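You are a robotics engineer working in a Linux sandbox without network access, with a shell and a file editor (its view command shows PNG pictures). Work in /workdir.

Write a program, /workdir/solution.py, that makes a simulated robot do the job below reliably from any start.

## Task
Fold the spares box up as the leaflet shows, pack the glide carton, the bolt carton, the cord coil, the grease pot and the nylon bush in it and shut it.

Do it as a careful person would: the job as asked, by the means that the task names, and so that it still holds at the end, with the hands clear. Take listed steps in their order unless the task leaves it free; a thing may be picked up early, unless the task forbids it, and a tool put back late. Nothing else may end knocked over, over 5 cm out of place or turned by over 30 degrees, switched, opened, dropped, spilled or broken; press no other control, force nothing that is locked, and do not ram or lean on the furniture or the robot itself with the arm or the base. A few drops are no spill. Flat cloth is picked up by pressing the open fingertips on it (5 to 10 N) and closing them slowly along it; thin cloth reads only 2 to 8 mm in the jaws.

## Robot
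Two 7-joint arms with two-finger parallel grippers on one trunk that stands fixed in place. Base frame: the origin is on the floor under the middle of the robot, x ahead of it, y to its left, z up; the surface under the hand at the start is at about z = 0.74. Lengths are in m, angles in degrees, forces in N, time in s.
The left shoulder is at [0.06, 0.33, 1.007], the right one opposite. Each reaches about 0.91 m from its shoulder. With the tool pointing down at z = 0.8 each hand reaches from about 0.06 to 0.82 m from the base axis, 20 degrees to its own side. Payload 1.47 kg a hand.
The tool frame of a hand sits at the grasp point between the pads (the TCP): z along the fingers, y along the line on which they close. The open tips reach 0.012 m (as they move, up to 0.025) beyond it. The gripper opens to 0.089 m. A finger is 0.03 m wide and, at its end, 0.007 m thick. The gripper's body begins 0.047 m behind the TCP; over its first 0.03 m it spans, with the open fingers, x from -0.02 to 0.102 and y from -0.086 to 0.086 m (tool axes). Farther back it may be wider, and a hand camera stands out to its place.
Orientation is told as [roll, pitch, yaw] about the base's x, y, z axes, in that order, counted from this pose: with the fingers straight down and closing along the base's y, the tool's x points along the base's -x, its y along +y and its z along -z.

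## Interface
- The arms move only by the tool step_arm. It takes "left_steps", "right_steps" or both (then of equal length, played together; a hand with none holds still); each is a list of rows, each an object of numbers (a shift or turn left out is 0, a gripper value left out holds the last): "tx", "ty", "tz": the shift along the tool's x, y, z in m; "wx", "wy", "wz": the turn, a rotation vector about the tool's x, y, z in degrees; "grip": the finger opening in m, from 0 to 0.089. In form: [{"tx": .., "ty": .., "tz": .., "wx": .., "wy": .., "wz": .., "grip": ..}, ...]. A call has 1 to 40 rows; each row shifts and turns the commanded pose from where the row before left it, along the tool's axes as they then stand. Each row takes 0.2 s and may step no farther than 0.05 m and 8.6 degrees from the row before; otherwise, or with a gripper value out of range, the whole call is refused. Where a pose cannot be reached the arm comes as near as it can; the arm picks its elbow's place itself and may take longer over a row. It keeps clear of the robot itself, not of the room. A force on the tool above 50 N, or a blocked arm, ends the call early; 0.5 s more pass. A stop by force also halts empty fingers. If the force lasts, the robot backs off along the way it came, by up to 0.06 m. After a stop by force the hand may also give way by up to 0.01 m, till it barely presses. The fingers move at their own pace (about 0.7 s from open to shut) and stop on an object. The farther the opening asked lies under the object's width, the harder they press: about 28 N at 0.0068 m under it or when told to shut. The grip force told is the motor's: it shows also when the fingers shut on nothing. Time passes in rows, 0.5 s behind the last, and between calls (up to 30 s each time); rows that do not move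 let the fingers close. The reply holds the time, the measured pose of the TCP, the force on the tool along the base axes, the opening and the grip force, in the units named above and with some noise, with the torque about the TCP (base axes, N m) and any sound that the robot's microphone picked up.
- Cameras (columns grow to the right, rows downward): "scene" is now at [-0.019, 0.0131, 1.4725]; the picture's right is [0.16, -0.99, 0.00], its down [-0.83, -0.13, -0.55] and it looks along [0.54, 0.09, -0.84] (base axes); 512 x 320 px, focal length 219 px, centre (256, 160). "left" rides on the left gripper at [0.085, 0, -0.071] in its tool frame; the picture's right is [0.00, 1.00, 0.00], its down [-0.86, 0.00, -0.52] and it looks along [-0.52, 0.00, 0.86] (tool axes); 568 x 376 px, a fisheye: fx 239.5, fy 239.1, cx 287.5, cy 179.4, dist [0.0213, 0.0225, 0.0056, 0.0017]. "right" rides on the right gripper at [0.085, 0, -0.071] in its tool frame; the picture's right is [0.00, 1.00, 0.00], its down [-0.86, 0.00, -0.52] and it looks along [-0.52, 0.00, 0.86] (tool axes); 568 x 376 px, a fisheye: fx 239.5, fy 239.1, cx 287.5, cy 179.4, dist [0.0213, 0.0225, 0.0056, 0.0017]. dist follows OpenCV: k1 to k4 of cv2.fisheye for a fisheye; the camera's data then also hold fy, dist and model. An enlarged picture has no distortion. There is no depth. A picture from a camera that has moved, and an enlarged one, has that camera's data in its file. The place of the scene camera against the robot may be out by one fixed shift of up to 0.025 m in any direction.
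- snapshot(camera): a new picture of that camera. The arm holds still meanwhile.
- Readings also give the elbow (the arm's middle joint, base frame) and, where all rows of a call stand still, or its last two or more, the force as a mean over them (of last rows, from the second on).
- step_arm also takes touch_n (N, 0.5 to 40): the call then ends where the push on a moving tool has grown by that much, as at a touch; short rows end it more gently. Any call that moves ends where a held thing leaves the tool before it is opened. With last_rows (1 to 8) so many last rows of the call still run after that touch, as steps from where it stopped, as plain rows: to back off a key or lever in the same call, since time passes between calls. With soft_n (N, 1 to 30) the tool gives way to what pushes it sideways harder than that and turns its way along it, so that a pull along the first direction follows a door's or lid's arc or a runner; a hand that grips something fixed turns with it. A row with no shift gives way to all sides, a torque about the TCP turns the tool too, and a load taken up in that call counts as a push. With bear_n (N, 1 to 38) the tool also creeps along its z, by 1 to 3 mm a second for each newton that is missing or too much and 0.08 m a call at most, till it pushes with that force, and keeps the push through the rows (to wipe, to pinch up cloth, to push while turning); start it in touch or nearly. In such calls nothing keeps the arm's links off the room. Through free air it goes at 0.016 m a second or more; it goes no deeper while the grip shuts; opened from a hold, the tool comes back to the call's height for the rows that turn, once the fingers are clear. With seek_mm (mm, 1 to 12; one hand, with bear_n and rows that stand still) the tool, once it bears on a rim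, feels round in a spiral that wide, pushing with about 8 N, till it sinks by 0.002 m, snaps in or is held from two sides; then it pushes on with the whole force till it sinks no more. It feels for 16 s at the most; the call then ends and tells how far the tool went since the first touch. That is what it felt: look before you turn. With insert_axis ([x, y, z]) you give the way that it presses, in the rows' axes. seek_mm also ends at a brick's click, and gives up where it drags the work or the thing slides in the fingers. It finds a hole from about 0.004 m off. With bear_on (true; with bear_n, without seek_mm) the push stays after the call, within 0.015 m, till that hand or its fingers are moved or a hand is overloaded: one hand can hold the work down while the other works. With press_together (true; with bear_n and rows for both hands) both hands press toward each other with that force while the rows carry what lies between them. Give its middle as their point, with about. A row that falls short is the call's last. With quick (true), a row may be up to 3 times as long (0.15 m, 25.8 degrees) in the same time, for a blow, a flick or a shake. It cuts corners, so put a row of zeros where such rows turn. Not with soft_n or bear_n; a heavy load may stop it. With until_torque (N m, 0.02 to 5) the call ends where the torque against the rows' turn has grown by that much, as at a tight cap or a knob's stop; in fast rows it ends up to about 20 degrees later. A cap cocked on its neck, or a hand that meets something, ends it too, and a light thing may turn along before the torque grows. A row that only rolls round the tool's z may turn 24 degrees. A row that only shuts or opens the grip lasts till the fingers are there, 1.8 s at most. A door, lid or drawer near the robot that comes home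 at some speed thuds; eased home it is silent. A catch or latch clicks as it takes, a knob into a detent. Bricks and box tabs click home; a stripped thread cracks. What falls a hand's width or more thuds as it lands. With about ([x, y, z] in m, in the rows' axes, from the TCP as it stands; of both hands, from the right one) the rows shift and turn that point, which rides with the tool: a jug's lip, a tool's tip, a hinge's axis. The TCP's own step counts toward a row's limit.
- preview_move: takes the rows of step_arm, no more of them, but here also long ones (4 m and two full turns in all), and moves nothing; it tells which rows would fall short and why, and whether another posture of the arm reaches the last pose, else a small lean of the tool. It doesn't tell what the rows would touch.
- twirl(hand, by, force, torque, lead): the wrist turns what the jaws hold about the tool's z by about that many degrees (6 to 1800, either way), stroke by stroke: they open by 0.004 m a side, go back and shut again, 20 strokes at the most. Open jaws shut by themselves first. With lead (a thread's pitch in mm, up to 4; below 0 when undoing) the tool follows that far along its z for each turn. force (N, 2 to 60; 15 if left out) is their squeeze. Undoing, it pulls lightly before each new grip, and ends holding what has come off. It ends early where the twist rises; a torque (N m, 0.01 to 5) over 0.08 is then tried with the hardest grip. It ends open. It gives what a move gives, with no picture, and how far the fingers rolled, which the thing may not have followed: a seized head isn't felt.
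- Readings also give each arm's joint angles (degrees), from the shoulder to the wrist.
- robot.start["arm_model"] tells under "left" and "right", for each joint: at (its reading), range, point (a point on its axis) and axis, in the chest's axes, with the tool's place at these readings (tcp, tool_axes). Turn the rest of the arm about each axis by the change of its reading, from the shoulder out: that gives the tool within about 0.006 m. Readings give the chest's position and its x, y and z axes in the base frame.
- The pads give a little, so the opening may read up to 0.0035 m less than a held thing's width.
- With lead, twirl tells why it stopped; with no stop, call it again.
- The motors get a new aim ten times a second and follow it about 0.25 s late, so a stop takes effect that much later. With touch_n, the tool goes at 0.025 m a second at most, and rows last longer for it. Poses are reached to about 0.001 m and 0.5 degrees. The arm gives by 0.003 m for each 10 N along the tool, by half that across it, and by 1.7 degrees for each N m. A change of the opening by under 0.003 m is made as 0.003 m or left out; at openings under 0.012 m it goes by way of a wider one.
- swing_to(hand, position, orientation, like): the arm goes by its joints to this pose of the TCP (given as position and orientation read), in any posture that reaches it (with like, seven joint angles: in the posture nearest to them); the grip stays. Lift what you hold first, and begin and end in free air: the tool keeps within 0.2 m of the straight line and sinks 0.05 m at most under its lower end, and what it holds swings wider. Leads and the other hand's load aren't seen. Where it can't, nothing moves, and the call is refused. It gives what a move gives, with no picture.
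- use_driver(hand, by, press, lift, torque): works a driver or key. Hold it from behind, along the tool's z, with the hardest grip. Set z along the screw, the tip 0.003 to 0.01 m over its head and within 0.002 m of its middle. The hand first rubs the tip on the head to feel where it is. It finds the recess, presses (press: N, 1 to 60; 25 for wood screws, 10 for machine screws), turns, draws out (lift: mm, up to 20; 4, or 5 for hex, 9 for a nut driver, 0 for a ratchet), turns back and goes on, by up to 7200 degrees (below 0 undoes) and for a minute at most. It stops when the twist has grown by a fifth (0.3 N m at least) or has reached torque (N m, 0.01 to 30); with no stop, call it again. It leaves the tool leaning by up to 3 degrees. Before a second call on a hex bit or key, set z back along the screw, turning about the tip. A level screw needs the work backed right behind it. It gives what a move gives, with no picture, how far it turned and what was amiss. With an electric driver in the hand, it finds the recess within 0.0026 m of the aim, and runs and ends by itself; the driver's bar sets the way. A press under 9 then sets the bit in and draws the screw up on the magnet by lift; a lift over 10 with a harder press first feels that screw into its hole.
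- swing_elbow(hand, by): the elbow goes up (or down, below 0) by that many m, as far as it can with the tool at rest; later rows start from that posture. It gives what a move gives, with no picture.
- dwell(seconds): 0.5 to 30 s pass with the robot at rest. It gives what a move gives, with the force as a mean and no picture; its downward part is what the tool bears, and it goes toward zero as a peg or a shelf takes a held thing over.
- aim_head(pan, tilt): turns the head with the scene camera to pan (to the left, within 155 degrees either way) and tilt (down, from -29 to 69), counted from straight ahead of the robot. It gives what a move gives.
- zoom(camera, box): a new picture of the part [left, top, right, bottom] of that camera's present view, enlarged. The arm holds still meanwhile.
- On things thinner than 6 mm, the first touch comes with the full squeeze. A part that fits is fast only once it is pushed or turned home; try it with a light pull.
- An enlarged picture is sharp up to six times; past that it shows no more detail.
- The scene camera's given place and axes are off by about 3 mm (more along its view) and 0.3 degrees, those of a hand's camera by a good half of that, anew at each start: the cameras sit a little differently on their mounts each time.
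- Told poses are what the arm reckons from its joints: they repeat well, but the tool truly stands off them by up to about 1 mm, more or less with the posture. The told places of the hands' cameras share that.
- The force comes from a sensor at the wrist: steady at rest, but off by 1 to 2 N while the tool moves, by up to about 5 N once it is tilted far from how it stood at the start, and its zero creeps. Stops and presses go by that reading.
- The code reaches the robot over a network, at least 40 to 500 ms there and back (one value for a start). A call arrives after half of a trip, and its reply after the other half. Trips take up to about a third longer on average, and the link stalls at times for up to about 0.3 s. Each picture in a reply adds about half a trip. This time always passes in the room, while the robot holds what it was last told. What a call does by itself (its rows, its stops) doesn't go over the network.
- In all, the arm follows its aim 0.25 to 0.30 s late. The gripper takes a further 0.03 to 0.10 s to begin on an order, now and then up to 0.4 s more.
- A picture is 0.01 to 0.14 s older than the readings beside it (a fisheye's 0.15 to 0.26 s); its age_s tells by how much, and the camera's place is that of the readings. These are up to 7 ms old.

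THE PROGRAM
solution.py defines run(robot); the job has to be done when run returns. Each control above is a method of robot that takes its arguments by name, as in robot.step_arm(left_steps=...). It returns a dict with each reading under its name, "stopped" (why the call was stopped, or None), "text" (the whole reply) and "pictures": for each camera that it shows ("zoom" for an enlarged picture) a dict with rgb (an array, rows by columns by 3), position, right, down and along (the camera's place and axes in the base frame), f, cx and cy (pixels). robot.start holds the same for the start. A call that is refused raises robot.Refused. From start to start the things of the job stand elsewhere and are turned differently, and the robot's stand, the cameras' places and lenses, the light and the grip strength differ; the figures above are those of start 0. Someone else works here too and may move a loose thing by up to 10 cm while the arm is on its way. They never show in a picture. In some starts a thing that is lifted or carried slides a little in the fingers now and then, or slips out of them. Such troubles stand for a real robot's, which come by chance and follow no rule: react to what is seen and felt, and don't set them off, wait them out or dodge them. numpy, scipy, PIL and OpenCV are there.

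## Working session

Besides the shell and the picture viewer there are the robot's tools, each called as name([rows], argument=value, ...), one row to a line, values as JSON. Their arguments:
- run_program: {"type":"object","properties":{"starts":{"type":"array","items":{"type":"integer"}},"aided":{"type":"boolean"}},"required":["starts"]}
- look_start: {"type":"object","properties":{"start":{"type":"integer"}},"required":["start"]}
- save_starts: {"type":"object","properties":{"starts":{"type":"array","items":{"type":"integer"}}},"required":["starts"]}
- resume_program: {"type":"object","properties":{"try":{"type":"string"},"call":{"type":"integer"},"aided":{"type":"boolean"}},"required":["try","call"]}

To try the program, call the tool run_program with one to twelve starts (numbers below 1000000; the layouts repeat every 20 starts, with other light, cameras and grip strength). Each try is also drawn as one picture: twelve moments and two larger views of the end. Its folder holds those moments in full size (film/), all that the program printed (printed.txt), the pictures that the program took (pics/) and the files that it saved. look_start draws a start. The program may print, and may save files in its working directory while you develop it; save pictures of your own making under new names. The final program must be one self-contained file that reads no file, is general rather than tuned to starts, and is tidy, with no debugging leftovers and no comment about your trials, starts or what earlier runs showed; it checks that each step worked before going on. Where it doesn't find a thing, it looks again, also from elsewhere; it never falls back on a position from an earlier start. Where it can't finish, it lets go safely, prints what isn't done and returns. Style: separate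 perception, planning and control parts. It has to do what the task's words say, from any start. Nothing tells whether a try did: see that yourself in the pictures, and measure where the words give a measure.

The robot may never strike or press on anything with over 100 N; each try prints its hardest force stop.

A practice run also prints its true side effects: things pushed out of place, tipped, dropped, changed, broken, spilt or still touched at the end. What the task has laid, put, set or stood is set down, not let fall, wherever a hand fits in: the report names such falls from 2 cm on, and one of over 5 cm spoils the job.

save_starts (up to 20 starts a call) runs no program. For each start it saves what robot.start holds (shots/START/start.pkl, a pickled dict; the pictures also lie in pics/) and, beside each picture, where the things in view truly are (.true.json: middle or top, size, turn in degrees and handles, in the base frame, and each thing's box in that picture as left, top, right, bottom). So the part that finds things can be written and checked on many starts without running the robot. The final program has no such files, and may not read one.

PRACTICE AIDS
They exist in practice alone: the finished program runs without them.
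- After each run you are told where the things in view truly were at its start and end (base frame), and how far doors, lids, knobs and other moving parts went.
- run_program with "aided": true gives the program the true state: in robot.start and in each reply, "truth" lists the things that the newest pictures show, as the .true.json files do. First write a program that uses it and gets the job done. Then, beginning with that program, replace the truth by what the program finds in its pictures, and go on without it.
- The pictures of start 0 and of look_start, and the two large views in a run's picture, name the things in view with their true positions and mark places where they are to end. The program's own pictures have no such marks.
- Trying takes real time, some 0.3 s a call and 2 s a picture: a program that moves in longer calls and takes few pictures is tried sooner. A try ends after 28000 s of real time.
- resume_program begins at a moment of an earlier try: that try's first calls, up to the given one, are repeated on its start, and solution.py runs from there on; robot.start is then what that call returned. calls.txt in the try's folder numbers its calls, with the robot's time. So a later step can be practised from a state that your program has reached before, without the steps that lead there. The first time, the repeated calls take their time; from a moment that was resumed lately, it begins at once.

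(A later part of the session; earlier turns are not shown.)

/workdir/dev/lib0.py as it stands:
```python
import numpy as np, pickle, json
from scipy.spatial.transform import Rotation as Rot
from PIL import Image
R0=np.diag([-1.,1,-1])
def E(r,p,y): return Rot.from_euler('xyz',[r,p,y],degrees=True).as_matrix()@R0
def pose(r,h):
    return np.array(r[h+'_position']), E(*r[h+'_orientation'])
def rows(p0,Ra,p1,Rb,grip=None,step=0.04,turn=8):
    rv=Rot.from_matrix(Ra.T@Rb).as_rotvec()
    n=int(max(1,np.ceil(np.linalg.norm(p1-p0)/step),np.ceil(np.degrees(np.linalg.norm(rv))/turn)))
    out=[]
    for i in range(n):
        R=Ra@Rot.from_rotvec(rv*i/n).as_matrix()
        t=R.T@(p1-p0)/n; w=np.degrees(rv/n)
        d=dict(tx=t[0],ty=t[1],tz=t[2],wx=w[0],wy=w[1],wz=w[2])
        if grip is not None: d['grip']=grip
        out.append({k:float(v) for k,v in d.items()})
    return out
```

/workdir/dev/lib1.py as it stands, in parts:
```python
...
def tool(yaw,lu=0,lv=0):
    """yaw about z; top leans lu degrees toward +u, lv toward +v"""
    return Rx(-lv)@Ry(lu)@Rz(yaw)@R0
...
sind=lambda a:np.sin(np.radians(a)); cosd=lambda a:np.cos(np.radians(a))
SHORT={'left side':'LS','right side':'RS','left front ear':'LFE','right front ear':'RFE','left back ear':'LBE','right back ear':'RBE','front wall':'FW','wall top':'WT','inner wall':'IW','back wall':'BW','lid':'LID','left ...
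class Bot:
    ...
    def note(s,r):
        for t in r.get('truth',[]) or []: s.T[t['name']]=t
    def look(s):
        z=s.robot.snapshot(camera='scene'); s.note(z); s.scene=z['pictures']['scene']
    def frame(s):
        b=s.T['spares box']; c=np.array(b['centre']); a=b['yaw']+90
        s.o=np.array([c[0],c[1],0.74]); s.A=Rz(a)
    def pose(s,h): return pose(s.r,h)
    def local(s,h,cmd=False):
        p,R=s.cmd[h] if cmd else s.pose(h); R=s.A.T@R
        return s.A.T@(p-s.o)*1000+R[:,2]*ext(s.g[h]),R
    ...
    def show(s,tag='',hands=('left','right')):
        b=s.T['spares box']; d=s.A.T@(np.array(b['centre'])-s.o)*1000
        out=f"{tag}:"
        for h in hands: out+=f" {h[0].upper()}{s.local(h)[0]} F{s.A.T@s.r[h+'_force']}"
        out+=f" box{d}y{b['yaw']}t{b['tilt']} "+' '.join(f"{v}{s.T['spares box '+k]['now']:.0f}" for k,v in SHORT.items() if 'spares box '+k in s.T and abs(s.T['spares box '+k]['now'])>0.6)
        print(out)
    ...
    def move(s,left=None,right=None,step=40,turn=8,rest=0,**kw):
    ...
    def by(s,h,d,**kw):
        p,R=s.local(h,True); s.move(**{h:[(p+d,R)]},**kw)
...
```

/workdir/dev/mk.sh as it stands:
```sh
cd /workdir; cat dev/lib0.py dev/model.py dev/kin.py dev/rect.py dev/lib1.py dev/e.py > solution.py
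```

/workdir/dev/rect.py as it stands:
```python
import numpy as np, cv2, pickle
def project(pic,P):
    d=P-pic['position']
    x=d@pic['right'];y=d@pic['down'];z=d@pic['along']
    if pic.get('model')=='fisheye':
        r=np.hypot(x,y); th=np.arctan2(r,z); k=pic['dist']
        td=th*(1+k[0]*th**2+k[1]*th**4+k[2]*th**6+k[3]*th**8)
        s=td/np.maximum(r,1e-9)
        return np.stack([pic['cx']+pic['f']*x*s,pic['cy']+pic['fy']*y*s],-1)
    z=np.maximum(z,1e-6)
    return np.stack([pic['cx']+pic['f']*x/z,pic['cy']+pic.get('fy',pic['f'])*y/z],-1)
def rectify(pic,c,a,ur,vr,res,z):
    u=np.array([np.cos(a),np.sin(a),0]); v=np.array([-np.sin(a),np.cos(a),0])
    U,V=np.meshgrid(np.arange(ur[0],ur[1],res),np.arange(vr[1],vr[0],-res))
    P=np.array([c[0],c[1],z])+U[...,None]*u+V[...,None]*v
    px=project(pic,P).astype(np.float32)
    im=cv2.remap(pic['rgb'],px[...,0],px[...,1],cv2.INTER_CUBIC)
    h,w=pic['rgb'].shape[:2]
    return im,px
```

run_program(starts=[3], aided=true)

```text
start 3: the program ran to its end; ended at 35 s after 18 calls; force stops 0; side effects: spares box is still touched; picture: runs/008_start3/film.png
truly, at the start (base frame, m): spares box middle [0.476, 0.17, 0.741], turned -92.0 degrees; glide carton middle [0.482, -0.054, 0.759], turned -95.0 degrees; spares box inside top [0.478, 0.17, 0.743], turned -92.0 degrees; bolt carton middle [0.474, -0.147, 0.759], turned -95.0 degrees; cord coil middle [0.562, -0.106, 0.758], turned -95.0 degrees; grease pot middle [0.397, -0.047, 0.759], turned -95.0 degrees; nylon bush middle [0.389, -0.136, 0.759], turned -95.0 degrees; spares box front wall middle [0.378, 0.174, 0.741], turned to -0.0 degrees (shut 90.0, open 0.0); spares box wall top middle [0.351, 0.175, 0.741], turned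 to -0.0 degrees (shut 90.0, open 0.0); spares box inner wall middle [0.324, 0.175, 0.741], turned to 0.0 degrees (shut 90.0, open 0.0); spares box right side middle [0.472, 0.06, 0.741], turned to 0.0 degrees (shut 90.0, open 0.0); spares box right front ear middle [0.373, 0.063, 0.741], turned to -0.0 degrees (shut 90.0, open 0.0); spares box left side middle [0.48, 0.281, 0.741], turned to 0.0 degrees (shut 90.0, open 0.0); spares board middle [0.478, -0.099, 0.744], turned -95.0 degrees; spares box left front ear middle [0.38, 0.284, 0.741], turned to -0.0 degrees (shut 90.0, open 0.0); orange t-shirt middle [0.757, -0.479, 0.784], its own corners (two of the hem, then the upper outer ends) [[0.764, -0.573, 0.743], [0.738, -0.468, 0.742], [0.883, -0.559, 0.752], [0.697, -0.547, 0.741]], the middle of its top edge [0.788, -0.369, 0.744], 12% lying open
truly, at the end (base frame, m): spares box middle [0.477, 0.173, 0.741], turned -92.0 degrees; glide carton middle [0.482, -0.054, 0.759], turned -95.0 degrees; spares box inside top [0.479, 0.173, 0.743], turned -92.0 degrees; bolt carton middle [0.474, -0.147, 0.759], turned -95.0 degrees; cord coil middle [0.562, -0.106, 0.758], turned -95.0 degrees; grease pot middle [0.397, -0.047, 0.759], turned -95.0 degrees; nylon bush middle [0.389, -0.136, 0.759], turned -95.0 degrees; spares box right side middle [0.474, 0.062, 0.741], turned to 0.0 degrees (shut 90.0, open 0.0); spares box left side middle [0.481, 0.283, 0.742], turned to 0.0 degrees (shut 90.0, open 0.0); spares box right back ear middle [0.571, 0.059, 0.742], turned to 0.0 degrees (shut 90.0, open 0.0); spares box right front ear middle [0.374, 0.066, 0.742], turned to 0.0 degrees (shut 90.0, open 0.0); spares box front wall middle [0.379, 0.176, 0.742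], turned to 0.0 degrees (shut 90.0, open 0.0); spares box back wall middle [0.576, 0.169, 0.741], turned to 0.0 degrees (shut 90.0, open 0.0); spares box left front ear middle [0.381, 0.287, 0.742], turned to 0.0 degrees (shut 90.0, open 0.0); spares box left back ear middle [0.579, 0.28, 0.742], turned to 0.1 degrees (shut 90.0, open 0.0); spares box wall top middle [0.352, 0.177, 0.742], turned to -0.0 degrees (shut 90.0, open 0.0)
truly, parts that move: spares box front wall turns from 90 (shut) to 0 (open) degrees: -0 at the start, -0 to -0 on the way, 0 at the end; spares box wall top turns from 90 (shut) to 0 (open) degrees: -0 at the start, -0 to -0 on the way, -0 at the end; spares box inner wall turns from 90 (shut) to 0 (open) degrees: 0 at the start, 0 to 0 on the way, 0 at the end; spares box right side turns from 90 (shut) to 0 (open) degrees: 0 at the start, 0 to 0 on the way, 0 at the end; spares box right front ear turns from 90 (shut) to 0 (open) degrees: -0 at the start, -0 to -0 on the way, 0 at the end; spares box left side turns from 90 (shut) to 0 (open) degrees: 0 at the start, 0 to 0 on the way, 0 at the end; spares box left front ear turns from 90 (shut) to 0 (open) degrees: -0 at the start, -0 to -0 on the way, 0 at the end; spares box left back ear turns from 90 (shut) to 0 (open) degrees: 0 at the start, 0 to 0.1 on the way, 0.1 at the end
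pressed: L[  0.3 144.2   8.3] F[0.1 0.  0.5] R[  0.5 -49.7   3.9] F[-1.4 -2.2  5.5] box[-0.  1.  1.]y-92.0t0 
left moved: L[  0.4 143.9   6.3] F[0.1 0.1 0.3] R[  0.5 -49.7   3.9] F[-1.3 -2.   5.5] box[-0.  1.  1.]y-92.0t0 
bear: L[  0.3 144.    6.5] F[-0.   0.2  0.3] R[  0.9 -48.4   3.3] F[-2.  -4.6 12.3] box[0.9 2.  1. ]y-92.0t0 
table: L[  0.5 144.1   0.4] F[-0.1 -0.2 -0.2] R[  1.  -48.1   3.3] F[-1.9 -5.2 13.8] box[0.9 2.  1. ]y-92.0t0 
edge: L[  0.6 142.2   2.6] F[-1.  -0.3  3.5] R[  1.  -48.    3.3] F[-1.8 -4.8 13.5] box[0.9 2.  1. ]y-92.0t0 
push: L[  0.6 142.2   2.4] F[-1.5  1.1  4.4] R[  1.  -47.9   3.3] F[-2.  -4.8 13.4] box[0.9 2.  1. ]y-92.0t0 
3: L[  0.8 141.6   3.1] F[ 0.1 -0.2  0.7] box[0.9 2.  1. ]y-92.0t0 
6: L[  0.2 141.6   5.7] F[ 0.2  0.2 -0.4] box[0.9 2.  1. ]y-92.0t0 
  ! left [-0.5  0.9 -2.6] 0.2
10: L[  0.1 141.7   8.2] F[-0.1  0.2 -0.2] box[0.9 2.  1. ]y-92.0t0 
15: L[  0.9 139.2  15.3] F[0.4 0.  0. ] box[0.9 3.  1. ]y-92.0t0 
20: L[  0.1 138.5  19.1] F[ 0.2 -0.2 -0.2] box[0.9 3.  1. ]y-92.0t0 
30: L[  0.7 134.9  26.4] F[ 0.   0.  -0.1] box[0.9 3.  1. ]y-92.0t0 
45: L[  0.8 127.2  36.6] F[ 0.1  0.  -0.1] box[0.9 3.  1. ]y-92.0t0 
released: L[  0.5 147.2  36.5] F[-0.1 -0.5 -0.2] box[0.9 3.  1. ]y-92.0t0
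```

```bash
cd /workdir; python3 -c "
import json,numpy as np
for i in range(20):
    T={}
    for c in ['scene','left','right']:
        for t in json.load(open(f'shots/{i}/pics/000_{c}.true.json'))['things']: T[t['name']]=t
    b=T['spares box']; g=T['glide carton']; bo=T['bolt carton']
    print(i,b['centre'],b['yaw']+90,b['size'],'| board',np.round((np.array(g['centre'])+bo['centre'])/2,3)[:2],g['yaw']+90, g['size'][:2],bo['size'][:2],T['cord coil']['size'][0],T['grease pot']['size'][0])
"
cat > dev/e.py <<'EOF'
def run(robot):
    b=Bot(robot); b.frame()
    RL=tool(0,0,4); RR=tool(0,0,0)
    off=-RL[:,1]*44.4
    b.move(left=[((0,142,100)+off,RL,89)],right=[((-50,-70,100),RR,0)])
    b.move(left=[((0,139,8)+off,RL,89)],right=[((-50,-70,10),RR,0)])
    b.move(right=[b.local('right',True)],rest=5,bear_n=14,bear_on=True); b.show('bear')
    b.by('left',[0,0,-12],step=1.5,touch_n=2); b.show('table',['left']); b.by('left',[0,0,-0.3],rest=2); b.show('table',['left'])
    for k in range(7):
        b.by('left',[0,-1,0],rest=2); b.show('in',['left'])
        if (b.A.T@b.r['left_force'])[1]>5: break
    p0=b.local('left',True)[0]
    for th in (3,6,10,15,20,30,45):
        b.move(left=[(p0+[0,-47.5*(1-cosd(th)),47.5*sind(th)],RL)],step=2,rest=2); b.show(th,['left'])
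    b.by('left',[0,20,0],step=5,rest=2); b.show('released',['left'])
EOF
sh dev/mk.sh
```

```text
0 [0.467, 0.153, 0.741] 26.0 [0.173, 0.148, 0.003] | board [ 0.462 -0.106] 6.0 [0.06, 0.042] [0.055, 0.034] 0.052 0.042
1 [0.47, 0.198, 0.741] 13.0 [0.173, 0.148, 0.003] | board [ 0.495 -0.098] -5.0 [0.06, 0.042] [0.055, 0.034] 0.052 0.042
2 [0.48, 0.196, 0.741] -11.0 [0.173, 0.148, 0.003] | board [ 0.492 -0.096] 6.0 [0.06, 0.042] [0.055, 0.034] 0.052 0.042
3 [0.476, 0.17, 0.741] -2.0 [0.173, 0.148, 0.003] | board [ 0.478 -0.1  ] -5.0 [0.06, 0.042] [0.055, 0.034] 0.052 0.042
4 [0.482, 0.2, 0.741] -18.0 [0.173, 0.148, 0.003] | board [ 0.488 -0.104] 4.0 [0.06, 0.042] [0.055, 0.034] 0.052 0.042
5 [0.538, 0.222, 0.741] 13.0 [0.173, 0.148, 0.003] | board [ 0.471 -0.099] -5.0 [0.06, 0.042] [0.055, 0.034] 0.052 0.042
6 [0.507, 0.187, 0.741] 14.0 [0.173, 0.148, 0.003] | board [ 0.501 -0.102] 5.0 [0.06, 0.042] [0.055, 0.034] 0.052 0.042
7 [0.565, 0.206, 0.741] -17.0 [0.173, 0.148, 0.003] | board [ 0.468 -0.103] 7.0 [0.06, 0.042] [0.055, 0.034] 0.052 0.042
8 [0.452, 0.189, 0.741] -12.0 [0.173, 0.148, 0.003] | board [ 0.492 -0.097] 2.0 [0.06, 0.042] [0.055, 0.034] 0.052 0.042
9 [0.469, 0.214, 0.741] 33.0 [0.173, 0.148, 0.003] | board [ 0.48  -0.096] 0.0 [0.06, 0.042] [0.055, 0.034] 0.052 0.042
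10 [0.514, 0.196, 0.741] -2.0 [0.173, 0.148, 0.003] | board [ 0.504 -0.098] 3.0 [0.06, 0.042] [0.055, 0.034] 0.052 0.042
11 [0.561, 0.212, 0.741] -2.0 [0.173, 0.148, 0.003] | board [ 0.478 -0.106] 4.0 [0.06, 0.042] [0.055, 0.034] 0.052 0.042
12 [0.454, 0.195, 0.741] -1.0 [0.173, 0.148, 0.003] | board [ 0.502 -0.097] -2.0 [0.06, 0.042] [0.055, 0.034] 0.052 0.042
13 [0.494, 0.22, 0.741] 4.0 [0.173, 0.148, 0.003] | board [ 0.498 -0.098] -3.0 [0.06, 0.042] [0.055, 0.034] 0.052 0.042
14 [0.507, 0.209, 0.741] 19.0 [0.173, 0.148, 0.003] | board [ 0.494 -0.102] -3.0 [0.06, 0.042] [0.055, 0.034] 0.052 0.042
15 [0.471, 0.158, 0.741] 2.0 [0.173, 0.148, 0.003] | board [ 0.492 -0.096] 8.0 [0.06, 0.042] [0.055, 0.034] 0.052 0.042
16 [0.512, 0.21, 0.741] -11.0 [0.173, 0.148, 0.003] | board [ 0.491 -0.102] -1.0 [0.06, 0.042] [0.055, 0.034] 0.052 0.042
17 [0.509, 0.202, 0.741] 2.0 [0.173, 0.148, 0.003] | board [ 0.47  -0.098] -2.0 [0.06, 0.042] [0.055, 0.034] 0.052 0.042
18 [0.559, 0.185, 0.741] 26.0 [0.173, 0.148, 0.003] | board [ 0.48  -0.095] 8.0 [0.06, 0.042] [0.055, 0.034] 0.052 0.042
19 [0.485, 0.186, 0.741] -18.0 [0.173, 0.148, 0.003] | board [ 0.472 -0.098] 1.0 [0.06, 0.042] [0.055, 0.034] 0.052 0.042
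```

run_program(starts=[3], aided=true)

```text
start 3: the program ran to its end; ended at 37 s after 19 calls; force stops 0; side effects: spares box is still touched; picture: runs/009_start3/film.png
truly, at the start (base frame, m): spares box middle [0.476, 0.17, 0.741], turned -92.0 degrees; glide carton middle [0.482, -0.054, 0.759], turned -95.0 degrees; spares box inside top [0.478, 0.17, 0.743], turned -92.0 degrees; bolt carton middle [0.474, -0.147, 0.759], turned -95.0 degrees; cord coil middle [0.562, -0.106, 0.758], turned -95.0 degrees; grease pot middle [0.397, -0.047, 0.759], turned -95.0 degrees; nylon bush middle [0.389, -0.136, 0.759], turned -95.0 degrees; spares box front wall middle [0.378, 0.174, 0.741], turned to -0.0 degrees (shut 90.0, open 0.0); spares box wall top middle [0.351, 0.175, 0.741], turned to -0.0 degrees (shut 90.0, open 0.0); spares box inner wall middle [0.324, 0.175, 0.741], turned to 0.0 degrees (shut 90.0, open 0.0); spares box right side middle [0.472, 0.06, 0.741], turned to 0.0 degrees (shut 90.0, open 0.0); spares box right front ear middle [0.373, 0.063, 0.741], turned to -0.0 degrees (shut 90.0, open 0.0); spares box left side middle [0.48, 0.281, 0.741], turned to 0.0 degrees (shut 90.0, open 0.0); spares board middle [0.478, -0.099, 0.744], turned -95.0 degrees; spares box left front ear middle [0.38, 0.284, 0.741], turned to -0.0 degrees (shut 90.0, open 0.0); orange t-shirt middle [0.757, -0.479, 0.784], its own corners (two of the hem, then the upper outer ends) [[0.764, -0.573, 0.743], [0.738, -0.468, 0.742], [0.883, -0.559, 0.752], [0.697, -0.547, 0.741]], the middle of its top edge [0.788, -0.369, 0.744], 12% lying open
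truly, at the end (base frame, m): spares box middle [0.478, 0.171, 0.741], turned -92.0 degrees; glide carton middle [0.482, -0.054, 0.759], turned -95.0 degrees; spares box inside top [0.479, 0.171, 0.743], turned -92.0 degrees; bolt carton middle [0.474, -0.147, 0.759], turned -95.0 degrees; cord coil middle [0.562, -0.106, 0.758], turned -95.0 degrees; grease pot middle [0.397, -0.047, 0.759], turned -95.0 degrees; nylon bush middle [0.389, -0.136, 0.759], turned -95.0 degrees; spares box left side middle [0.482, 0.281, 0.745], turned to 8.7 degrees (shut 90.0, open 0.0); spares box right front ear middle [0.373, 0.065, 0.742], turned to 0.1 degrees (shut 90.0, open 0.0); spares box right side middle [0.473, 0.06, 0.742], turned to 1.4 degrees (shut 90.0, open 0.0); spares box front wall middle [0.379, 0.175, 0.742], turned to 0.4 degrees (shut 90.0, open 0.0); spares box wall top middle [0.352, 0.176, 0.742], turned to -0.0 degrees (shut 90.0, open 0.0); spares box left front ear middle [0.382, 0.285, 0.745], turned to 0.0 degrees (shut 90.0, open 0.0); spares box left back ear middle [0.58, 0.277, 0.745], turned to 0.0 degrees (shut 90.0, open 0.0); spares box inner wall middle [0.325, 0.177, 0.742], turned to -0.0 degrees (shut 90.0, open 0.0); spares box back wall middle [0.576, 0.167, 0.742], turned to 0.0 degrees (shut 90.0, open 0.0)
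truly, parts that move: spares box front wall turns from 90 (shut) to 0 (open) degrees: -0 at the start, -0 to 0.4 on the way, 0.4 at the end; spares box wall top turns from 90 (shut) to 0 (open) degrees: -0 at the start, -0 to -0 on the way, -0 at the end; spares box inner wall turns from 90 (shut) to 0 (open) degrees: 0 at the start, 0 to 0 on the way, -0 at the end; spares box right side turns from 90 (shut) to 0 (open) degrees: 0 at the start, 0 to 3.2 on the way, 1.4 at the end; spares box right front ear turns from 90 (shut) to 0 (open) degrees: -0 at the start, -0 to 0.1 on the way, 0.1 at the end; spares box left side turns from 90 (shut) to 0 (open) degrees: 0 at the start, 0 to 12.9 on the way, 8.7 at the end; spares box left front ear turns from 90 (shut) to 0 (open) degrees: -0 at the start, -0 to -0 on the way, 0 at the end; spares box left back ear turns from 90 (shut) to 0 (open) degrees: 0 at the start, 0 to 0 on the way, 0 at the end
bear: L[-0.3 94.1 11.5] F[-0.1 -0.2  0.2] R[-49.8 -68.6   2.8] F[-2.6 -5.4 13.5] box[1. 1. 1.]y-92.0t0 
table: L[ 0.  94.7  3.8] F[-0.1  0.1  0.2] box[1. 1. 1.]y-92.0t0 
table: L[ 0.1 94.6  3.7] F[0.3 0.4 1.8] box[0.9 2.  1. ]y-92.0t0 
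in: L[ 0.1 93.3  3.6] F[-0.2  0.2  0.1] box[0.9 2.  1. ]y-92.0t0 
in: L[ 0.3 92.9  3.4] F[0.2 1.  1.6] box[0.9 2.  1. ]y-92.0t0 
in: L[ 0.  91.7  3.5] F[-0.5  0.1  0.3] box[0.9 2.  1. ]y-92.0t0 
in: L[ 0.1 91.6  3.4] F[0.2 2.5 0.1] box[0.9 2.  1. ]y-92.0t0 
in: L[ 0.3 91.6  3.2] F[-0.8  4.3  2.3] box[0.9 2.  1. ]y-92.0t0 
in: L[ 0.5 91.5  3.2] F[-0.4  5.5  0.9] box[0.9 2.  1. ]y-92.0t0 
3: L[ 0.5 91.2  5.1] F[ 1.6  5.7 -0.5] box[0.9 2.  1. ]y-92.0t0 LS2
6: L[ 0.4 91.2  7. ] F[ 2.   5.2 -0.7] box[0.9 2.  2. ]y-92.0t0 LS4
10: L[ 0.1 90.8 10.1] F[ 1.9  4.8 -1.3] box[0.9 2.  2. ]y-92.0t0 LS6
15: L[ 0.4 90.4 13.9] F[ 2.3  6.6 -1.4] box[0.9 2.  3. ]y-92.0t1 LS8 RS1
20: L[ 0.5 90.2 18. ] F[ 2.1  6.9 -1.4] box[0.9 2.  4. ]y-92.0t2 LS8 RS2
  ! left [ 1.3  5.7 -1.5] 0.5
30: L[ 1.3 88.2 25.7] F[ 2.9  9.3 -0.7] box[1. 1. 6.]y-92.0t3 LS13 RS3 BW1
  ! left [-1.2 -5.8  0.9] 0.4
45: L[-1.1 69.  38. ] F[0.1 0.  0.2] box[1. 1. 1.]y-92.0t0 LS9 RS1
released: L[-1.4 88.4 38.5] F[ 0.1 -0.2  0. ] box[2.  1.1 1. ]y-92.0t0 LS9 RS1
```

```bash
cd /workdir
cat > dev/e.py <<'EOF'
def run(robot):
    b=Bot(robot); b.frame()
    RL=tool(180,0,4); RR=tool(0,-15,-25)
    off=RL[:,1]*44.4
    b.move(left=[((30,142,200),tool(0),89),((30,142,200),tool(90),89),((30,142,100)+off,RL,89)],right=[((-40,-35,100),RR,0)])
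    b.move(left=[((30,139,8)+off,RL,89)],right=[((-40,-35,14),RR,0)])
    b.by('left',[0,0,-12],step=1.5,touch_n=2)
    b.by('right',[0,0,-15],step=1.5,touch_n=2); b.by('right',[0,0,-5],rest=2); b.show('pressed')
    b.by('left',[0,0,-0.3],rest=2)
    for k in range(9):
        b.by('left',[0,-1,0],rest=2)
        if (b.A.T@b.r['left_force'])[1]>4: break
    b.show('in')
    p0=b.local('left',True)[0]
    for th in (5,10,15,20,30,45,60):
        b.move(left=[(p0+[0,-47.5*(1-cosd(th)),47.5*sind(th)],RL)],step=2,rest=2); b.show(th,['left'])
    b.by('left',[0,20,0],step=5,rest=2); b.show('released',['left'])
    # push on the outer face with the tip
    for th in (75,90,100,110,120,130,140):
        RL=tool(180,0,0); off=RL[:,1]*44.4
        c=lambda t,r=40:np.array([30,86.5+r*cosd(t)+1.5*sind(t),1.4+r*sind(t)-1.5*cosd(t)])+off
        now=b.T['spares box left side']['now']
        b.move(left=[(c(now-15)+[0,10,0],RL)],step=10)
        b.move(left=[(c(t),RL) for t in np.arange(now-15,th,4)]+[(c(th),RL)],step=4,rest=2); b.show(th,['left'])
        b.move(left=[(c(t),RL) for t in np.arange(th,th-50,-8)],step=8,rest=2); b.show('  rel',['left'])
    b.r=robot.dwell(seconds=10); b.note(b.r); b.show('dwell')
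    b.r=robot.dwell(seconds=30); b.note(b.r); b.show('dwell')
EOF
sh dev/mk.sh
```

```text
(no output)
```

run_program(starts=[3], aided=true)

```text
start 3: the program ran to its end; ended at 154 s after 43 calls; force stops 1, the hardest at 51 N; side effects: spares box is still touched; picture: runs/010_start3/film.png
truly, at the start (base frame, m): spares box middle [0.476, 0.17, 0.741], turned -92.0 degrees; glide carton middle [0.482, -0.054, 0.759], turned -95.0 degrees; spares box inside top [0.478, 0.17, 0.743], turned -92.0 degrees; bolt carton middle [0.474, -0.147, 0.759], turned -95.0 degrees; cord coil middle [0.562, -0.106, 0.758], turned -95.0 degrees; grease pot middle [0.397, -0.047, 0.759], turned -95.0 degrees; nylon bush middle [0.389, -0.136, 0.759], turned -95.0 degrees; spares box front wall middle [0.378, 0.174, 0.741], turned to -0.0 degrees (shut 90.0, open 0.0); spares box wall top middle [0.351, 0.175, 0.741], turned to -0.0 degrees (shut 90.0, open 0.0); spares box inner wall middle [0.324, 0.175, 0.741], turned to 0.0 degrees (shut 90.0, open 0.0); spares box right side middle [0.472, 0.06, 0.741], turned to 0.0 degrees (shut 90.0, open 0.0); spares box right front ear middle [0.373, 0.063, 0.741], turned to -0.0 degrees (shut 90.0, open 0.0); spares box left side middle [0.48, 0.281, 0.741], turned to 0.0 degrees (shut 90.0, open 0.0); spares board middle [0.478, -0.099, 0.744], turned -95.0 degrees; spares box left front ear middle [0.38, 0.284, 0.741], turned to -0.0 degrees (shut 90.0, open 0.0); orange t-shirt middle [0.757, -0.479, 0.784], its own corners (two of the hem, then the upper outer ends) [[0.764, -0.573, 0.743], [0.738, -0.468, 0.742], [0.883, -0.559, 0.752], [0.697, -0.547, 0.741]], the middle of its top edge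 [0.788, -0.369, 0.744], 12% lying open
truly, at the end (base frame, m): spares box middle [0.479, 0.172, 0.741], turned -93.0 degrees; glide carton middle [0.482, -0.054, 0.759], turned -95.0 degrees; spares box inside top [0.481, 0.171, 0.743], turned -93.0 degrees; bolt carton middle [0.474, -0.147, 0.759], turned -95.0 degrees; cord coil middle [0.562, -0.106, 0.758], turned -95.0 degrees; grease pot middle [0.397, -0.047, 0.759], turned -95.0 degrees; nylon bush middle [0.389, -0.136, 0.759], turned -95.0 degrees; spares box front wall middle [0.381, 0.176, 0.742], turned to 0.0 degrees (shut 90.0, open 0.0); spares box right side middle [0.473, 0.061, 0.742], turned to 0.0 degrees (shut 90.0, open 0.0); spares box right front ear middle [0.373, 0.066, 0.742], turned to -0.0 degrees (shut 90.0, open 0.0); spares box left side middle [0.484, 0.282, 0.741], turned to -0.0 degrees (shut 90.0, open 0.0); spares box wall top middle [0.353, 0.178, 0.742], turned to -0.0 degrees (shut 90.0, open 0.0); spares box back wall middle [0.577, 0.167, 0.741], turned to 0.0 degrees (shut 90.0, open 0.0); spares box left back ear middle [0.582, 0.277, 0.742], turned to 0.3 degrees (shut 90.0, open 0.0); spares box inner wall middle [0.326, 0.179, 0.742], turned to -0.0 degrees (shut 90.0, open 0.0); spares box left front ear middle [0.385, 0.287, 0.742], turned to 0.3 degrees (shut 90.0, open 0.0)
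truly, parts that move: spares box front wall turns from 90 (shut) to 0 (open) degrees: -0 at the start, -0 to -0 on the way, 0 at the end; spares box wall top turns from 90 (shut) to 0 (open) degrees: -0 at the start, -0 to -0 on the way, -0 at the end; spares box inner wall turns from 90 (shut) to 0 (open) degrees: 0 at the start, 0 to 0 on the way, -0 at the end; spares box right side turns from 90 (shut) to 0 (open) degrees: 0 at the start, 0 to 0 on the way, 0 at the end; spares box right front ear turns from 90 (shut) to 0 (open) degrees: -0 at the start, -0 to -0 on the way, -0 at the end; spares box left side turns from 90 (shut) to 0 (open) degrees: 0 at the start, -0.1 to 4 on the way, -0 at the end; spares box left front ear turns from 90 (shut) to 0 (open) degrees: -0 at the start, -0 to 0.3 on the way, 0.3 at the end; spares box left back ear turns from 90 (shut) to 0 (open) degrees: 0 at the start, 0 to 0.3 on the way, 0.3 at the end
2.0t0 
in: L[30.1 90.2  3.4] F[ 0.7  4.  -0.2] R[-39.3 -34.9   7.1] F[-1.  -2.8  7.4] box[1. 1. 1.]y-92.0t0 
5: L[30.6 89.9  6.5] F[ 2.   4.1 -0.9] box[1. 0. 1.]y-92.0t0 LS4
10: L[30.4 87.5 11.1] F[ 0.1  0.  -0.5] box[1. 0. 1.]y-92.0t0 
15: L[30.  86.6 15. ] F[-0.   0.2  0. ] box[1. 0. 1.]y-92.0t0 
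20: L[29.7 85.3 19.3] F[-0.1  0.1 -0.3] box[1. 0. 1.]y-92.0t0 
30: L[29.8 81.9 26.9] F[0.1 0.  0.1] box[1. 0. 1.]y-92.0t0 
45: L[29.7 74.  36. ] F[0.2 0.1 0. ] box[1. 0. 1.]y-92.0t0 
60: L[29.7 64.2 43.7] F[-0.1 -0.   0.2] box[1. 0. 1.]y-92.0t0 
released: L[30.3 84.  44.2] F[-0.   0.2  0. ] box[1. 0. 1.]y-92.0t0 
75: L[30.1 54.  39.7] F[ 0.2 -0.1 -0.1] box[1. 0. 1.]y-92.0t0 
  rel: L[29.7 78.4 18.2] F[ 0.1 -0.3  0.1] box[1. 0. 1.]y-92.0t0 
90: L[30.1 43.9 41.5] F[ 0.1 -0.6  0. ] box[1. 0. 1.]y-92.0t0 
  rel: L[29.9 73.  26.9] F[0.2 0.1 0. ] box[1. 0. 1.]y-92.0t0 
100: L[29.5 37.1 40.8] F[-0.1 -0.2 -0.1] box[1. 0. 1.]y-92.0t0 
  rel: L[29.9 68.7 31.3] F[ 0.  -0.2 -0.1] box[1. 0. 1.]y-92.0t0 
  # stopped in row 10 (left hand): the held thing left the tool; the commanded pose is now the measured one
  ! left [ -0.4  52.2 -31.4] 0.1
110: L[29.6 82.   8.1] F[ 0.  -0.3 -0.1] box[1. 0. 1.]y-93.0t0 
  rel: L[30.2 62.  35.8] F[-0.2 -0.2 -0.1] box[1. 0. 1.]y-93.0t0 
  # stopped in row 10 (left hand): the held thing left the tool; the commanded pose is now the measured one
  ! left [  0.   58.8 -29.5] 0.1
120: L[30.  82.2  7.3] F[ 0.3 -0.4  0.1] box[1. 0. 1.]y-93.0t0 
  rel: L[29.6 56.2 39.5] F[ 0.1 -0.3  0.1] box[1. 0. 1.]y-93.0t0 
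  # stopped in row 10 (left hand): the held thing left the tool; the commanded pose is now the measured one
  ! left [ -0.   63.9 -25.9] 0.1
130: L[30.  81.4  7.1] F[ 0.1 -0.2  0. ] box[1. 0. 1.]y-93.0t0 
  rel: L[29.5 48.9 41.2] F[ 0.2 -0.4  0.1] box[1. 0. 1.]y-93.0t0 
  ! left [ 2.3 -5.7 11.9] 1.2
  # stops so far: 1, the hardest at 51 N stopped in row 5 (left hand): the force on the tool passed its limit at 51 N (the readings are from after the stop); the commanded pose is now the measured one
  ! left [  3.9  72.2 -26.2] 0.8
140: L[33.9 84.5  2.1] F[-1.3  0.8  6.3] box[2.9 2.1 1. ]y-93.0t0 
  # stops so far: 1, the hardest at 51 N
  ! left [-1.  -0.8 -2.1] 0.3
  rel: L[29.  41.5 39.3] F[-0.2 -0.4  0.2] box[2.9 2.1 2. ]y-93.0t0 
dwell: L[29.1 41.5 39.3] F[-0.1 -0.3  0.2] R[-39.3 -34.5   8.2] F[-0.1 -0.1  0.8] box[2.9 2.1 1. ]y-93.0t0 
dwell: L[29.1 41.5 39.3] F[-0.1 -0.4  0.1] R[-39.3 -34.5   8.2] F[-0.1 -0.1  0.9] box[2.9 2.1 1. ]y-93.0t0
```

```bash
cd /workdir; cat >> dev/lib1.py <<'EOF'
    def F(s,h): return s.A.T@np.array(s.r[h+'_force'])-s.bias.get(h,0)
    bias={}
    def tare(s,h): s.bias[h]=s.A.T@np.array(s.r[h+'_force'])
    def ang(s,k): return s.T['spares box '+{v:k for k,v in SHORT.items()}[k]]['now']
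    def press(s,h,N):
        """straight down with N newton, keeping the tip where it touched"""
        s.tare(h); s.by(h,[0,0,-15],step=1.5,touch_n=2)
        p0=s.local(h)[0]
        for k in range(8):
            f=s.F(h)
            if abs(f[2]-N)<1.5: break
            s.by(h,[f[0]/6,f[1]/6,-np.clip((N-f[2])/3,-4,4)],rest=2)
        print('press',h,k,s.F(h),s.local(h)[0]-p0,s.local(h,True)[0]-p0)
EOF
cat > dev/e.py <<'EOF'
def run(robot):
    b=Bot(robot); b.frame()
    RL=tool(180,0,4); RR=tool(0,-15,-25)
    off=RL[:,1]*44.4
    b.move(left=[((30,142,200),tool(0),89),((30,142,200),tool(90),89),((30,142,100)+off,RL,89)],right=[((-40,-35,100),RR,0)])
    b.move(left=[((30,139,8)+off,RL,89)],right=[((-40,-35,14),RR,0)],rest=2)
    b.tare('left')
    b.by('left',[0,0,-12],step=1.5,touch_n=2)
    b.press('right',22)
    b.by('left',[0,0,-0.3],rest=2)
    for k in range(12):
        f=b.F('left')
        if f[1]>8: break
        b.by('left',[f[0]/8,-1,(f[2]-1)/5],rest=2); b.show('in',['left'])
    for k in range(16):
        f=b.F('left'); th=b.ang('LS')
        if f[1]<1: break
        b.by('left',[f[0]/8,(f[1]-9)/6-sind(th),1],rest=2); b.show(k,['left'])
EOF
sh dev/mk.sh
```

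```text
(no output)
```

run_program(starts=[3], aided=true)

```text
start 3: the program ran to its end; ended at 61 s after 37 calls; force stops 0; side effects: spares box is still touched; spares box left side is still touched; picture: runs/011_start3/film.png
truly, at the start (base frame, m): spares box middle [0.476, 0.17, 0.741], turned -92.0 degrees; glide carton middle [0.482, -0.054, 0.759], turned -95.0 degrees; spares box inside top [0.478, 0.17, 0.743], turned -92.0 degrees; bolt carton middle [0.474, -0.147, 0.759], turned -95.0 degrees; cord coil middle [0.562, -0.106, 0.758], turned -95.0 degrees; grease pot middle [0.397, -0.047, 0.759], turned -95.0 degrees; nylon bush middle [0.389, -0.136, 0.759], turned -95.0 degrees; spares box front wall middle [0.378, 0.174, 0.741], turned to -0.0 degrees (shut 90.0, open 0.0); spares box wall top middle [0.351, 0.175, 0.741], turned to -0.0 degrees (shut 90.0, open 0.0); spares box inner wall middle [0.324, 0.175, 0.741], turned to 0.0 degrees (shut 90.0, open 0.0); spares box right side middle [0.472, 0.06, 0.741], turned to 0.0 degrees (shut 90.0, open 0.0); spares box right front ear middle [0.373, 0.063, 0.741], turned to -0.0 degrees (shut 90.0, open 0.0); spares box left side middle [0.48, 0.281, 0.741], turned to 0.0 degrees (shut 90.0, open 0.0); spares board middle [0.478, -0.099, 0.744], turned -95.0 degrees; spares box left front ear middle [0.38, 0.284, 0.741], turned to -0.0 degrees (shut 90.0, open 0.0); orange t-shirt middle [0.757, -0.479, 0.784], its own corners (two of the hem, then the upper outer ends) [[0.764, -0.573, 0.743], [0.738, -0.468, 0.742], [0.883, -0.559, 0.752], [0.697, -0.547, 0.741]], the middle of its top edge [0.788, -0.369, 0.744], 12% lying open
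truly, at the end (base frame, m): spares box middle [0.478, 0.168, 0.741], turned -93.0 degrees; glide carton middle [0.482, -0.054, 0.759], turned -95.0 degrees; spares box inside top [0.479, 0.168, 0.743], turned -93.0 degrees; bolt carton middle [0.474, -0.147, 0.759], turned -95.0 degrees; cord coil middle [0.562, -0.106, 0.758], turned -95.0 degrees; grease pot middle [0.397, -0.047, 0.759], turned -95.0 degrees; nylon bush middle [0.389, -0.136, 0.759], turned -95.0 degrees; spares box left side middle [0.484, 0.277, 0.749], turned to 18.8 degrees (shut 90.0, open 0.0); spares box left back ear middle [0.582, 0.271, 0.749], turned to 0.0 degrees (shut 90.0, open 0.0); spares box front wall middle [0.38, 0.174, 0.741], turned to 0.0 degrees (shut 90.0, open 0.0); spares box right side middle [0.471, 0.057, 0.741], turned to 0.0 degrees (shut 90.0, open 0.0); spares box right front ear middle [0.371, 0.064, 0.741], turned to 0.0 degrees (shut 90.0, open 0.0); spares box wall top middle [0.352, 0.175, 0.742], turned to -0.0 degrees (shut 90.0, open 0.0); spares box back wall middle [0.576, 0.162, 0.742], turned to -0.0 degrees (shut 90.0, open 0.0); spares box inner wall middle [0.325, 0.177, 0.742], turned to -0.0 degrees (shut 90.0, open 0.0); spares box left front ear middle [0.385, 0.283, 0.749], turned to 0.0 degrees (shut 90.0, open 0.0)
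truly, parts that move: spares box front wall turns from 90 (shut) to 0 (open) degrees: -0 at the start, -0 to -0 on the way, 0 at the end; spares box wall top turns from 90 (shut) to 0 (open) degrees: -0 at the start, -0 to -0 on the way, -0 at the end; spares box inner wall turns from 90 (shut) to 0 (open) degrees: 0 at the start, 0 to 0 on the way, -0 at the end; spares box right side turns from 90 (shut) to 0 (open) degrees: 0 at the start, 0 to 0 on the way, 0 at the end; spares box right front ear turns from 90 (shut) to 0 (open) degrees: -0 at the start, -0 to -0 on the way, 0 at the end; spares box left side turns from 90 (shut) to 0 (open) degrees: 0 at the start, 0 to 18.8 on the way, 18.8 at the end; spares box left front ear turns from 90 (shut) to 0 (open) degrees: -0 at the start, -0 to -0 on the way, 0 at the end; spares box left back ear turns from 90 (shut) to 0 (open) degrees: 0 at the start, 0 to 0 on the way, 0 at the end
  ! right [1.  1.4 9.6] 0.5
press right 6 [-1.8 -4.1 21.4] [ 0.6  0.3 -1.6] [-0.3 -1.9 -5.2]
in: L[30.1 93.   3.4] F[0.1 0.4 1.5] box[-0.  1.  1.]y-92.0t0 
in: L[29.8 91.9  3.3] F[0.1 0.1 0.1] box[-0.  1.  1.]y-92.0t0 
in: L[29.8 91.1  3.8] F[0.1 0.2 0.1] box[-0.  1.  1.]y-92.0t0 
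in: L[29.8 90.9  3.4] F[0.2 2.7 1. ] box[-0.  1.  1.]y-92.0t0 
in: L[29.8 90.9  3.4] F[ 0.7  4.1 -0.1] box[-0.  1.  1.]y-92.0t0 
in: L[29.9 90.8  3.4] F[0.7 4.1 0.1] box[-0.  1.  1.]y-92.0t0 
in: L[29.9 90.7  3.3] F[ 0.7  5.4 -0.1] box[-0.  1.  1.]y-92.0t0 
in: L[30.2 90.4  2.8] F[-0.4  6.6  2. ] box[-0.  1.  1.]y-92.0t0 
in: L[30.4 90.2  2.9] F[0.7 7.8 0.3] box[1. 1. 1.]y-92.0t0 
in: L[31.1 89.8  3.1] F[ 1.4  9.1 -0.2] box[1. 0. 1.]y-92.0t0 
0: L[31.2 89.6  3.1] F[ 1.7  8.9 -0.3] box[1. 0. 1.]y-92.0t0 
1: L[31.4 89.4  4.2] F[ 1.2  8.  -0.3] box[1. 0. 1.]y-92.0t0 LS2
2: L[31.7 89.1  5.4] F[ 2.2  8.5 -0.3] box[1. 0. 1.]y-92.0t0 LS3
3: L[32.  88.6  6.3] F[ 1.   8.  -0.5] box[1. 0. 1.]y-93.0t0 LS4
4: L[31.9 88.7  7.4] F[ 2.3  7.7 -1.1] box[1. 0. 1.]y-93.0t0 LS5
  ! left [ 0.4  5.1 -0.6] 0.2
5: L[32.2 88.5  7.9] F[ 1.2  7.5 -1.2] box[ 1. -1.  1.]y-93.0t0 LS6
6: L[32.6 88.1  9.4] F[ 1.1  7.4 -1.3] box[ 1. -1.  1.]y-93.0t0 LS8
7: L[32.5 87.6 10.9] F[ 2.3  7.7 -1.5] box[ 1. -1.  1.]y-93.0t0 LS9
8: L[32.9 87.3 11.3] F[ 1.6  8.4 -1.5] box[ 1. -1.  1.]y-93.0t0 LS10
9: L[33.1 86.8 12.7] F[ 2.3  8.2 -1.7] box[ 1. -1.  1.]y-93.0t0 LS12
10: L[33.3 86.6 12.8] F[ 1.4  7.2 -1.9] box[ 1. -1.  1.]y-93.0t0 LS12
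11: L[33.7 86.2 14. ] F[ 1.8  8.3 -1.9] box[ 1.1 -2.   1. ]y-93.0t0 LS13
12: L[33.7 85.8 15.5] F[ 2.7  8.6 -1.9] box[ 1.1 -2.   1. ]y-93.0t0 LS15
13: L[34.  85.7 15.7] F[ 1.8  7.7 -2. ] box[ 1.1 -2.   1. ]y-93.0t0 LS15
14: L[34.4 84.8 17. ] F[ 2.1  8.8 -1.6] box[ 2.1 -1.9  1. ]y-93.0t0 LS17
15: L[34.8 84.3 18.5] F[ 1.9  8.7 -1.4] box[ 2.1 -1.9  1. ]y-93.0t0 LS19
```

```bash
cd /workdir; cat > dev/e.py <<'EOF'
def run(robot):
    b=Bot(robot); b.look(); b.frame()
    RL=tool(180,0,4)
    for th in (25,30,35,40):
        b.by('left',[0,-47.5*(cosd(th-5)-cosd(th))+0.8,47.5*(sind(th)-sind(th-5))],rest=2); b.show(th,['left'])
    b.by('left',[0,25,0],step=5,rest=2); b.show('released',['left']); b.cmd['left']=b.pose('left')
    for th in (60,75,90,100,110,120,130,140):
        RL=tool(180,0,0); off=RL[:,1]*44.4
        c=lambda t,r=40:np.array([30,86.5+r*cosd(t)+1.5*sind(t),1.4+r*sind(t)-1.5*cosd(t)])+off
        now=b.ang('LS')
        if now<15: return
        b.move(left=[(c(now-10)+[0,15,0],RL)],step=10)
        b.move(left=[(c(t),RL) for t in np.arange(now-10,th,4)]+[(c(th),RL)],step=4,rest=2); b.show(th,['left'])
        b.move(left=[(c(t),RL) for t in np.arange(th,th-50,-8)],step=8,rest=2); print('   rel',b.ang('LS'))
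    b.r=robot.dwell(seconds=10); b.note(b.r); print('   rel',b.ang('LS'))
    b.r=robot.dwell(seconds=30); b.note(b.r); b.show('dwell')
EOF
sh dev/mk.sh
```

```text
(no output)
```

resume_program(try="011_start3", call=37, aided=true)

```text
start 3: the program ran to its end; ended at 70 s after 6 calls; force stops 0; side effects: spares box is still touched; picture: runs/012_start3/film.png
truly, at the start (base frame, m): spares box middle [0.476, 0.17, 0.741], turned -92.0 degrees; glide carton middle [0.482, -0.054, 0.759], turned -95.0 degrees; spares box inside top [0.478, 0.17, 0.743], turned -92.0 degrees; bolt carton middle [0.474, -0.147, 0.759], turned -95.0 degrees; cord coil middle [0.562, -0.106, 0.758], turned -95.0 degrees; grease pot middle [0.397, -0.047, 0.759], turned -95.0 degrees; nylon bush middle [0.389, -0.136, 0.759], turned -95.0 degrees; spares box front wall middle [0.378, 0.174, 0.741], turned to -0.0 degrees (shut 90.0, open 0.0); spares box wall top middle [0.351, 0.175, 0.741], turned to -0.0 degrees (shut 90.0, open 0.0); spares box inner wall middle [0.324, 0.175, 0.741], turned to 0.0 degrees (shut 90.0, open 0.0); spares box right side middle [0.472, 0.06, 0.741], turned to 0.0 degrees (shut 90.0, open 0.0); spares box right front ear middle [0.373, 0.063, 0.741], turned to -0.0 degrees (shut 90.0, open 0.0); spares box left side middle [0.48, 0.281, 0.741], turned to 0.0 degrees (shut 90.0, open 0.0); spares board middle [0.478, -0.099, 0.744], turned -95.0 degrees; spares box left front ear middle [0.38, 0.284, 0.741], turned to -0.0 degrees (shut 90.0, open 0.0); orange t-shirt middle [0.757, -0.479, 0.784], its own corners (two of the hem, then the upper outer ends) [[0.764, -0.573, 0.743], [0.738, -0.468, 0.742], [0.883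, -0.559, 0.752], [0.697, -0.547, 0.741]], the middle of its top edge [0.788, -0.369, 0.744], 12% lying open
truly, at the end (base frame, m): spares box middle [0.478, 0.168, 0.741], turned -94.0 degrees; glide carton middle [0.482, -0.054, 0.759], turned -95.0 degrees; spares box inside top [0.48, 0.168, 0.743], turned -94.0 degrees; bolt carton middle [0.474, -0.147, 0.759], turned -95.0 degrees; cord coil middle [0.562, -0.106, 0.758], turned -95.0 degrees; grease pot middle [0.397, -0.047, 0.759], turned -95.0 degrees; nylon bush middle [0.389, -0.136, 0.759], turned -95.0 degrees; spares box left side middle [0.485, 0.278, 0.743], turned to 3.7 degrees (shut 90.0, open 0.0); spares box front wall middle [0.38, 0.174, 0.742], turned to 0.0 degrees (shut 90.0, open 0.0); spares box left back ear middle [0.582, 0.272, 0.743], turned to 0.0 degrees (shut 90.0, open 0.0); spares box right side middle [0.471, 0.057, 0.741], turned to 0.0 degrees (shut 90.0, open 0.0); spares box right front ear middle [0.371, 0.064, 0.742], turned to 0.0 degrees (shut 90.0, open 0.0); spares box wall top middle [0.352, 0.176, 0.742], turned to -0.0 degrees (shut 90.0, open 0.0); spares box inner wall middle [0.326, 0.177, 0.742], turned to -0.0 degrees (shut 90.0, open 0.0); spares box back wall middle [0.576, 0.162, 0.741], turned to 0.0 degrees (shut 90.0, open 0.0); spares box left front ear middle [0.385, 0.284, 0.743], turned to 0.0 degrees (shut 90.0, open 0.0)
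truly, parts that move: spares box front wall turns from 90 (shut) to 0 (open) degrees: -0 at the start, -0 to -0 on the way, 0 at the end; spares box wall top turns from 90 (shut) to 0 (open) degrees: -0 at the start, -0 to -0 on the way, -0 at the end; spares box inner wall turns from 90 (shut) to 0 (open) degrees: 0 at the start, 0 to 0 on the way, -0 at the end; spares box right side turns from 90 (shut) to 0 (open) degrees: 0 at the start, 0 to 0 on the way, 0 at the end; spares box right front ear turns from 90 (shut) to 0 (open) degrees: -0 at the start, -0 to -0 on the way, 0 at the end; spares box left side turns from 90 (shut) to 0 (open) degrees: 0 at the start, 0 to 18.8 on the way, 3.7 at the end; spares box left front ear turns from 90 (shut) to 0 (open) degrees: -0 at the start, -0 to -0 on the way, 0 at the end; spares box left back ear turns from 90 (shut) to 0 (open) degrees: 0 at the start, 0 to 0 on the way, 0 at the end
  ! left [-0.8 -4.8  0.4] 0.2
25: L[28.9 81.7 22.7] F[-0.1 -0.  -0.3] box[0. 0. 1.]y-94.0t0 LS4
30: L[29.3 80.  27. ] F[ 0.2 -0.1 -0.1] box[0. 0. 1.]y-94.0t0 LS4
35: L[29.  78.5 30.5] F[0.  0.  0.1] box[0. 0. 1.]y-94.0t0 LS4
40: L[29.1 76.6 33.7] F[ 0.1 -0.1  0.1] box[0. 0. 1.]y-94.0t0 LS4
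released: L[ 28.6 102.1  33.8] F[ 0.  -0.4 -0.1] box[0. 0. 1.]y-94.0t0 LS4
```

```bash
cd /workdir; cat > dev/e.py <<'EOF'
def run(robot):
    b=Bot(robot); b.look(); b.frame()
    RL=tool(180,0,6); off=RL[:,1]*44.4
    b.move(left=[((30,150,30)+off,RL,89)]); b.cmd['left']=b.pose('left')
    b.move(left=[((30,138,1.2)+off,RL,89)],rest=2); b.tare('left'); b.show('down',['left'])
    p0=np.array([30,134,1.2])+off
    for th in (0,5,10,15,20,30,40):
        b.move(left=[(p0+[0,-4-47.5*(1-cosd(th+4)),44*sind(th)],RL)],step=2,rest=2); b.show(th,['left'])
    b.by('left',[0,25,0],step=5,rest=2); b.show('released',['left']); b.cmd['left']=b.pose('left')
    for th in (60,75,90,100,110,120,130,140):
        RL=tool(180,0,0); off=RL[:,1]*44.4
        c=lambda t,r=40:np.array([30,86.5+r*cosd(t)+1.5*sind(t),1.4+r*sind(t)-1.5*cosd(t)])+off
        now=b.ang('LS')
        if now<15: return
        b.move(left=[(c(now-10)+[0,15,0],RL)],step=10)
        b.move(left=[(c(t),RL) for t in np.arange(now-10,th,4)]+[(c(th),RL)],step=4,rest=2); b.show(th,['left'])
        b.move(left=[(c(t),RL) for t in np.arange(th,th-50,-8)],step=8,rest=2); print('   rel',b.ang('LS'))
    b.r=robot.dwell(seconds=10); b.note(b.r); print('   rel',b.ang('LS'))
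    b.r=robot.dwell(seconds=30); b.note(b.r); b.show('dwell')
EOF
sh dev/mk.sh; cat runs/012_start3/calls.txt | tail -3
```

```text
41 66.0 s step_arm
42 67.5 s step_arm
43 69.9 s step_arm
```

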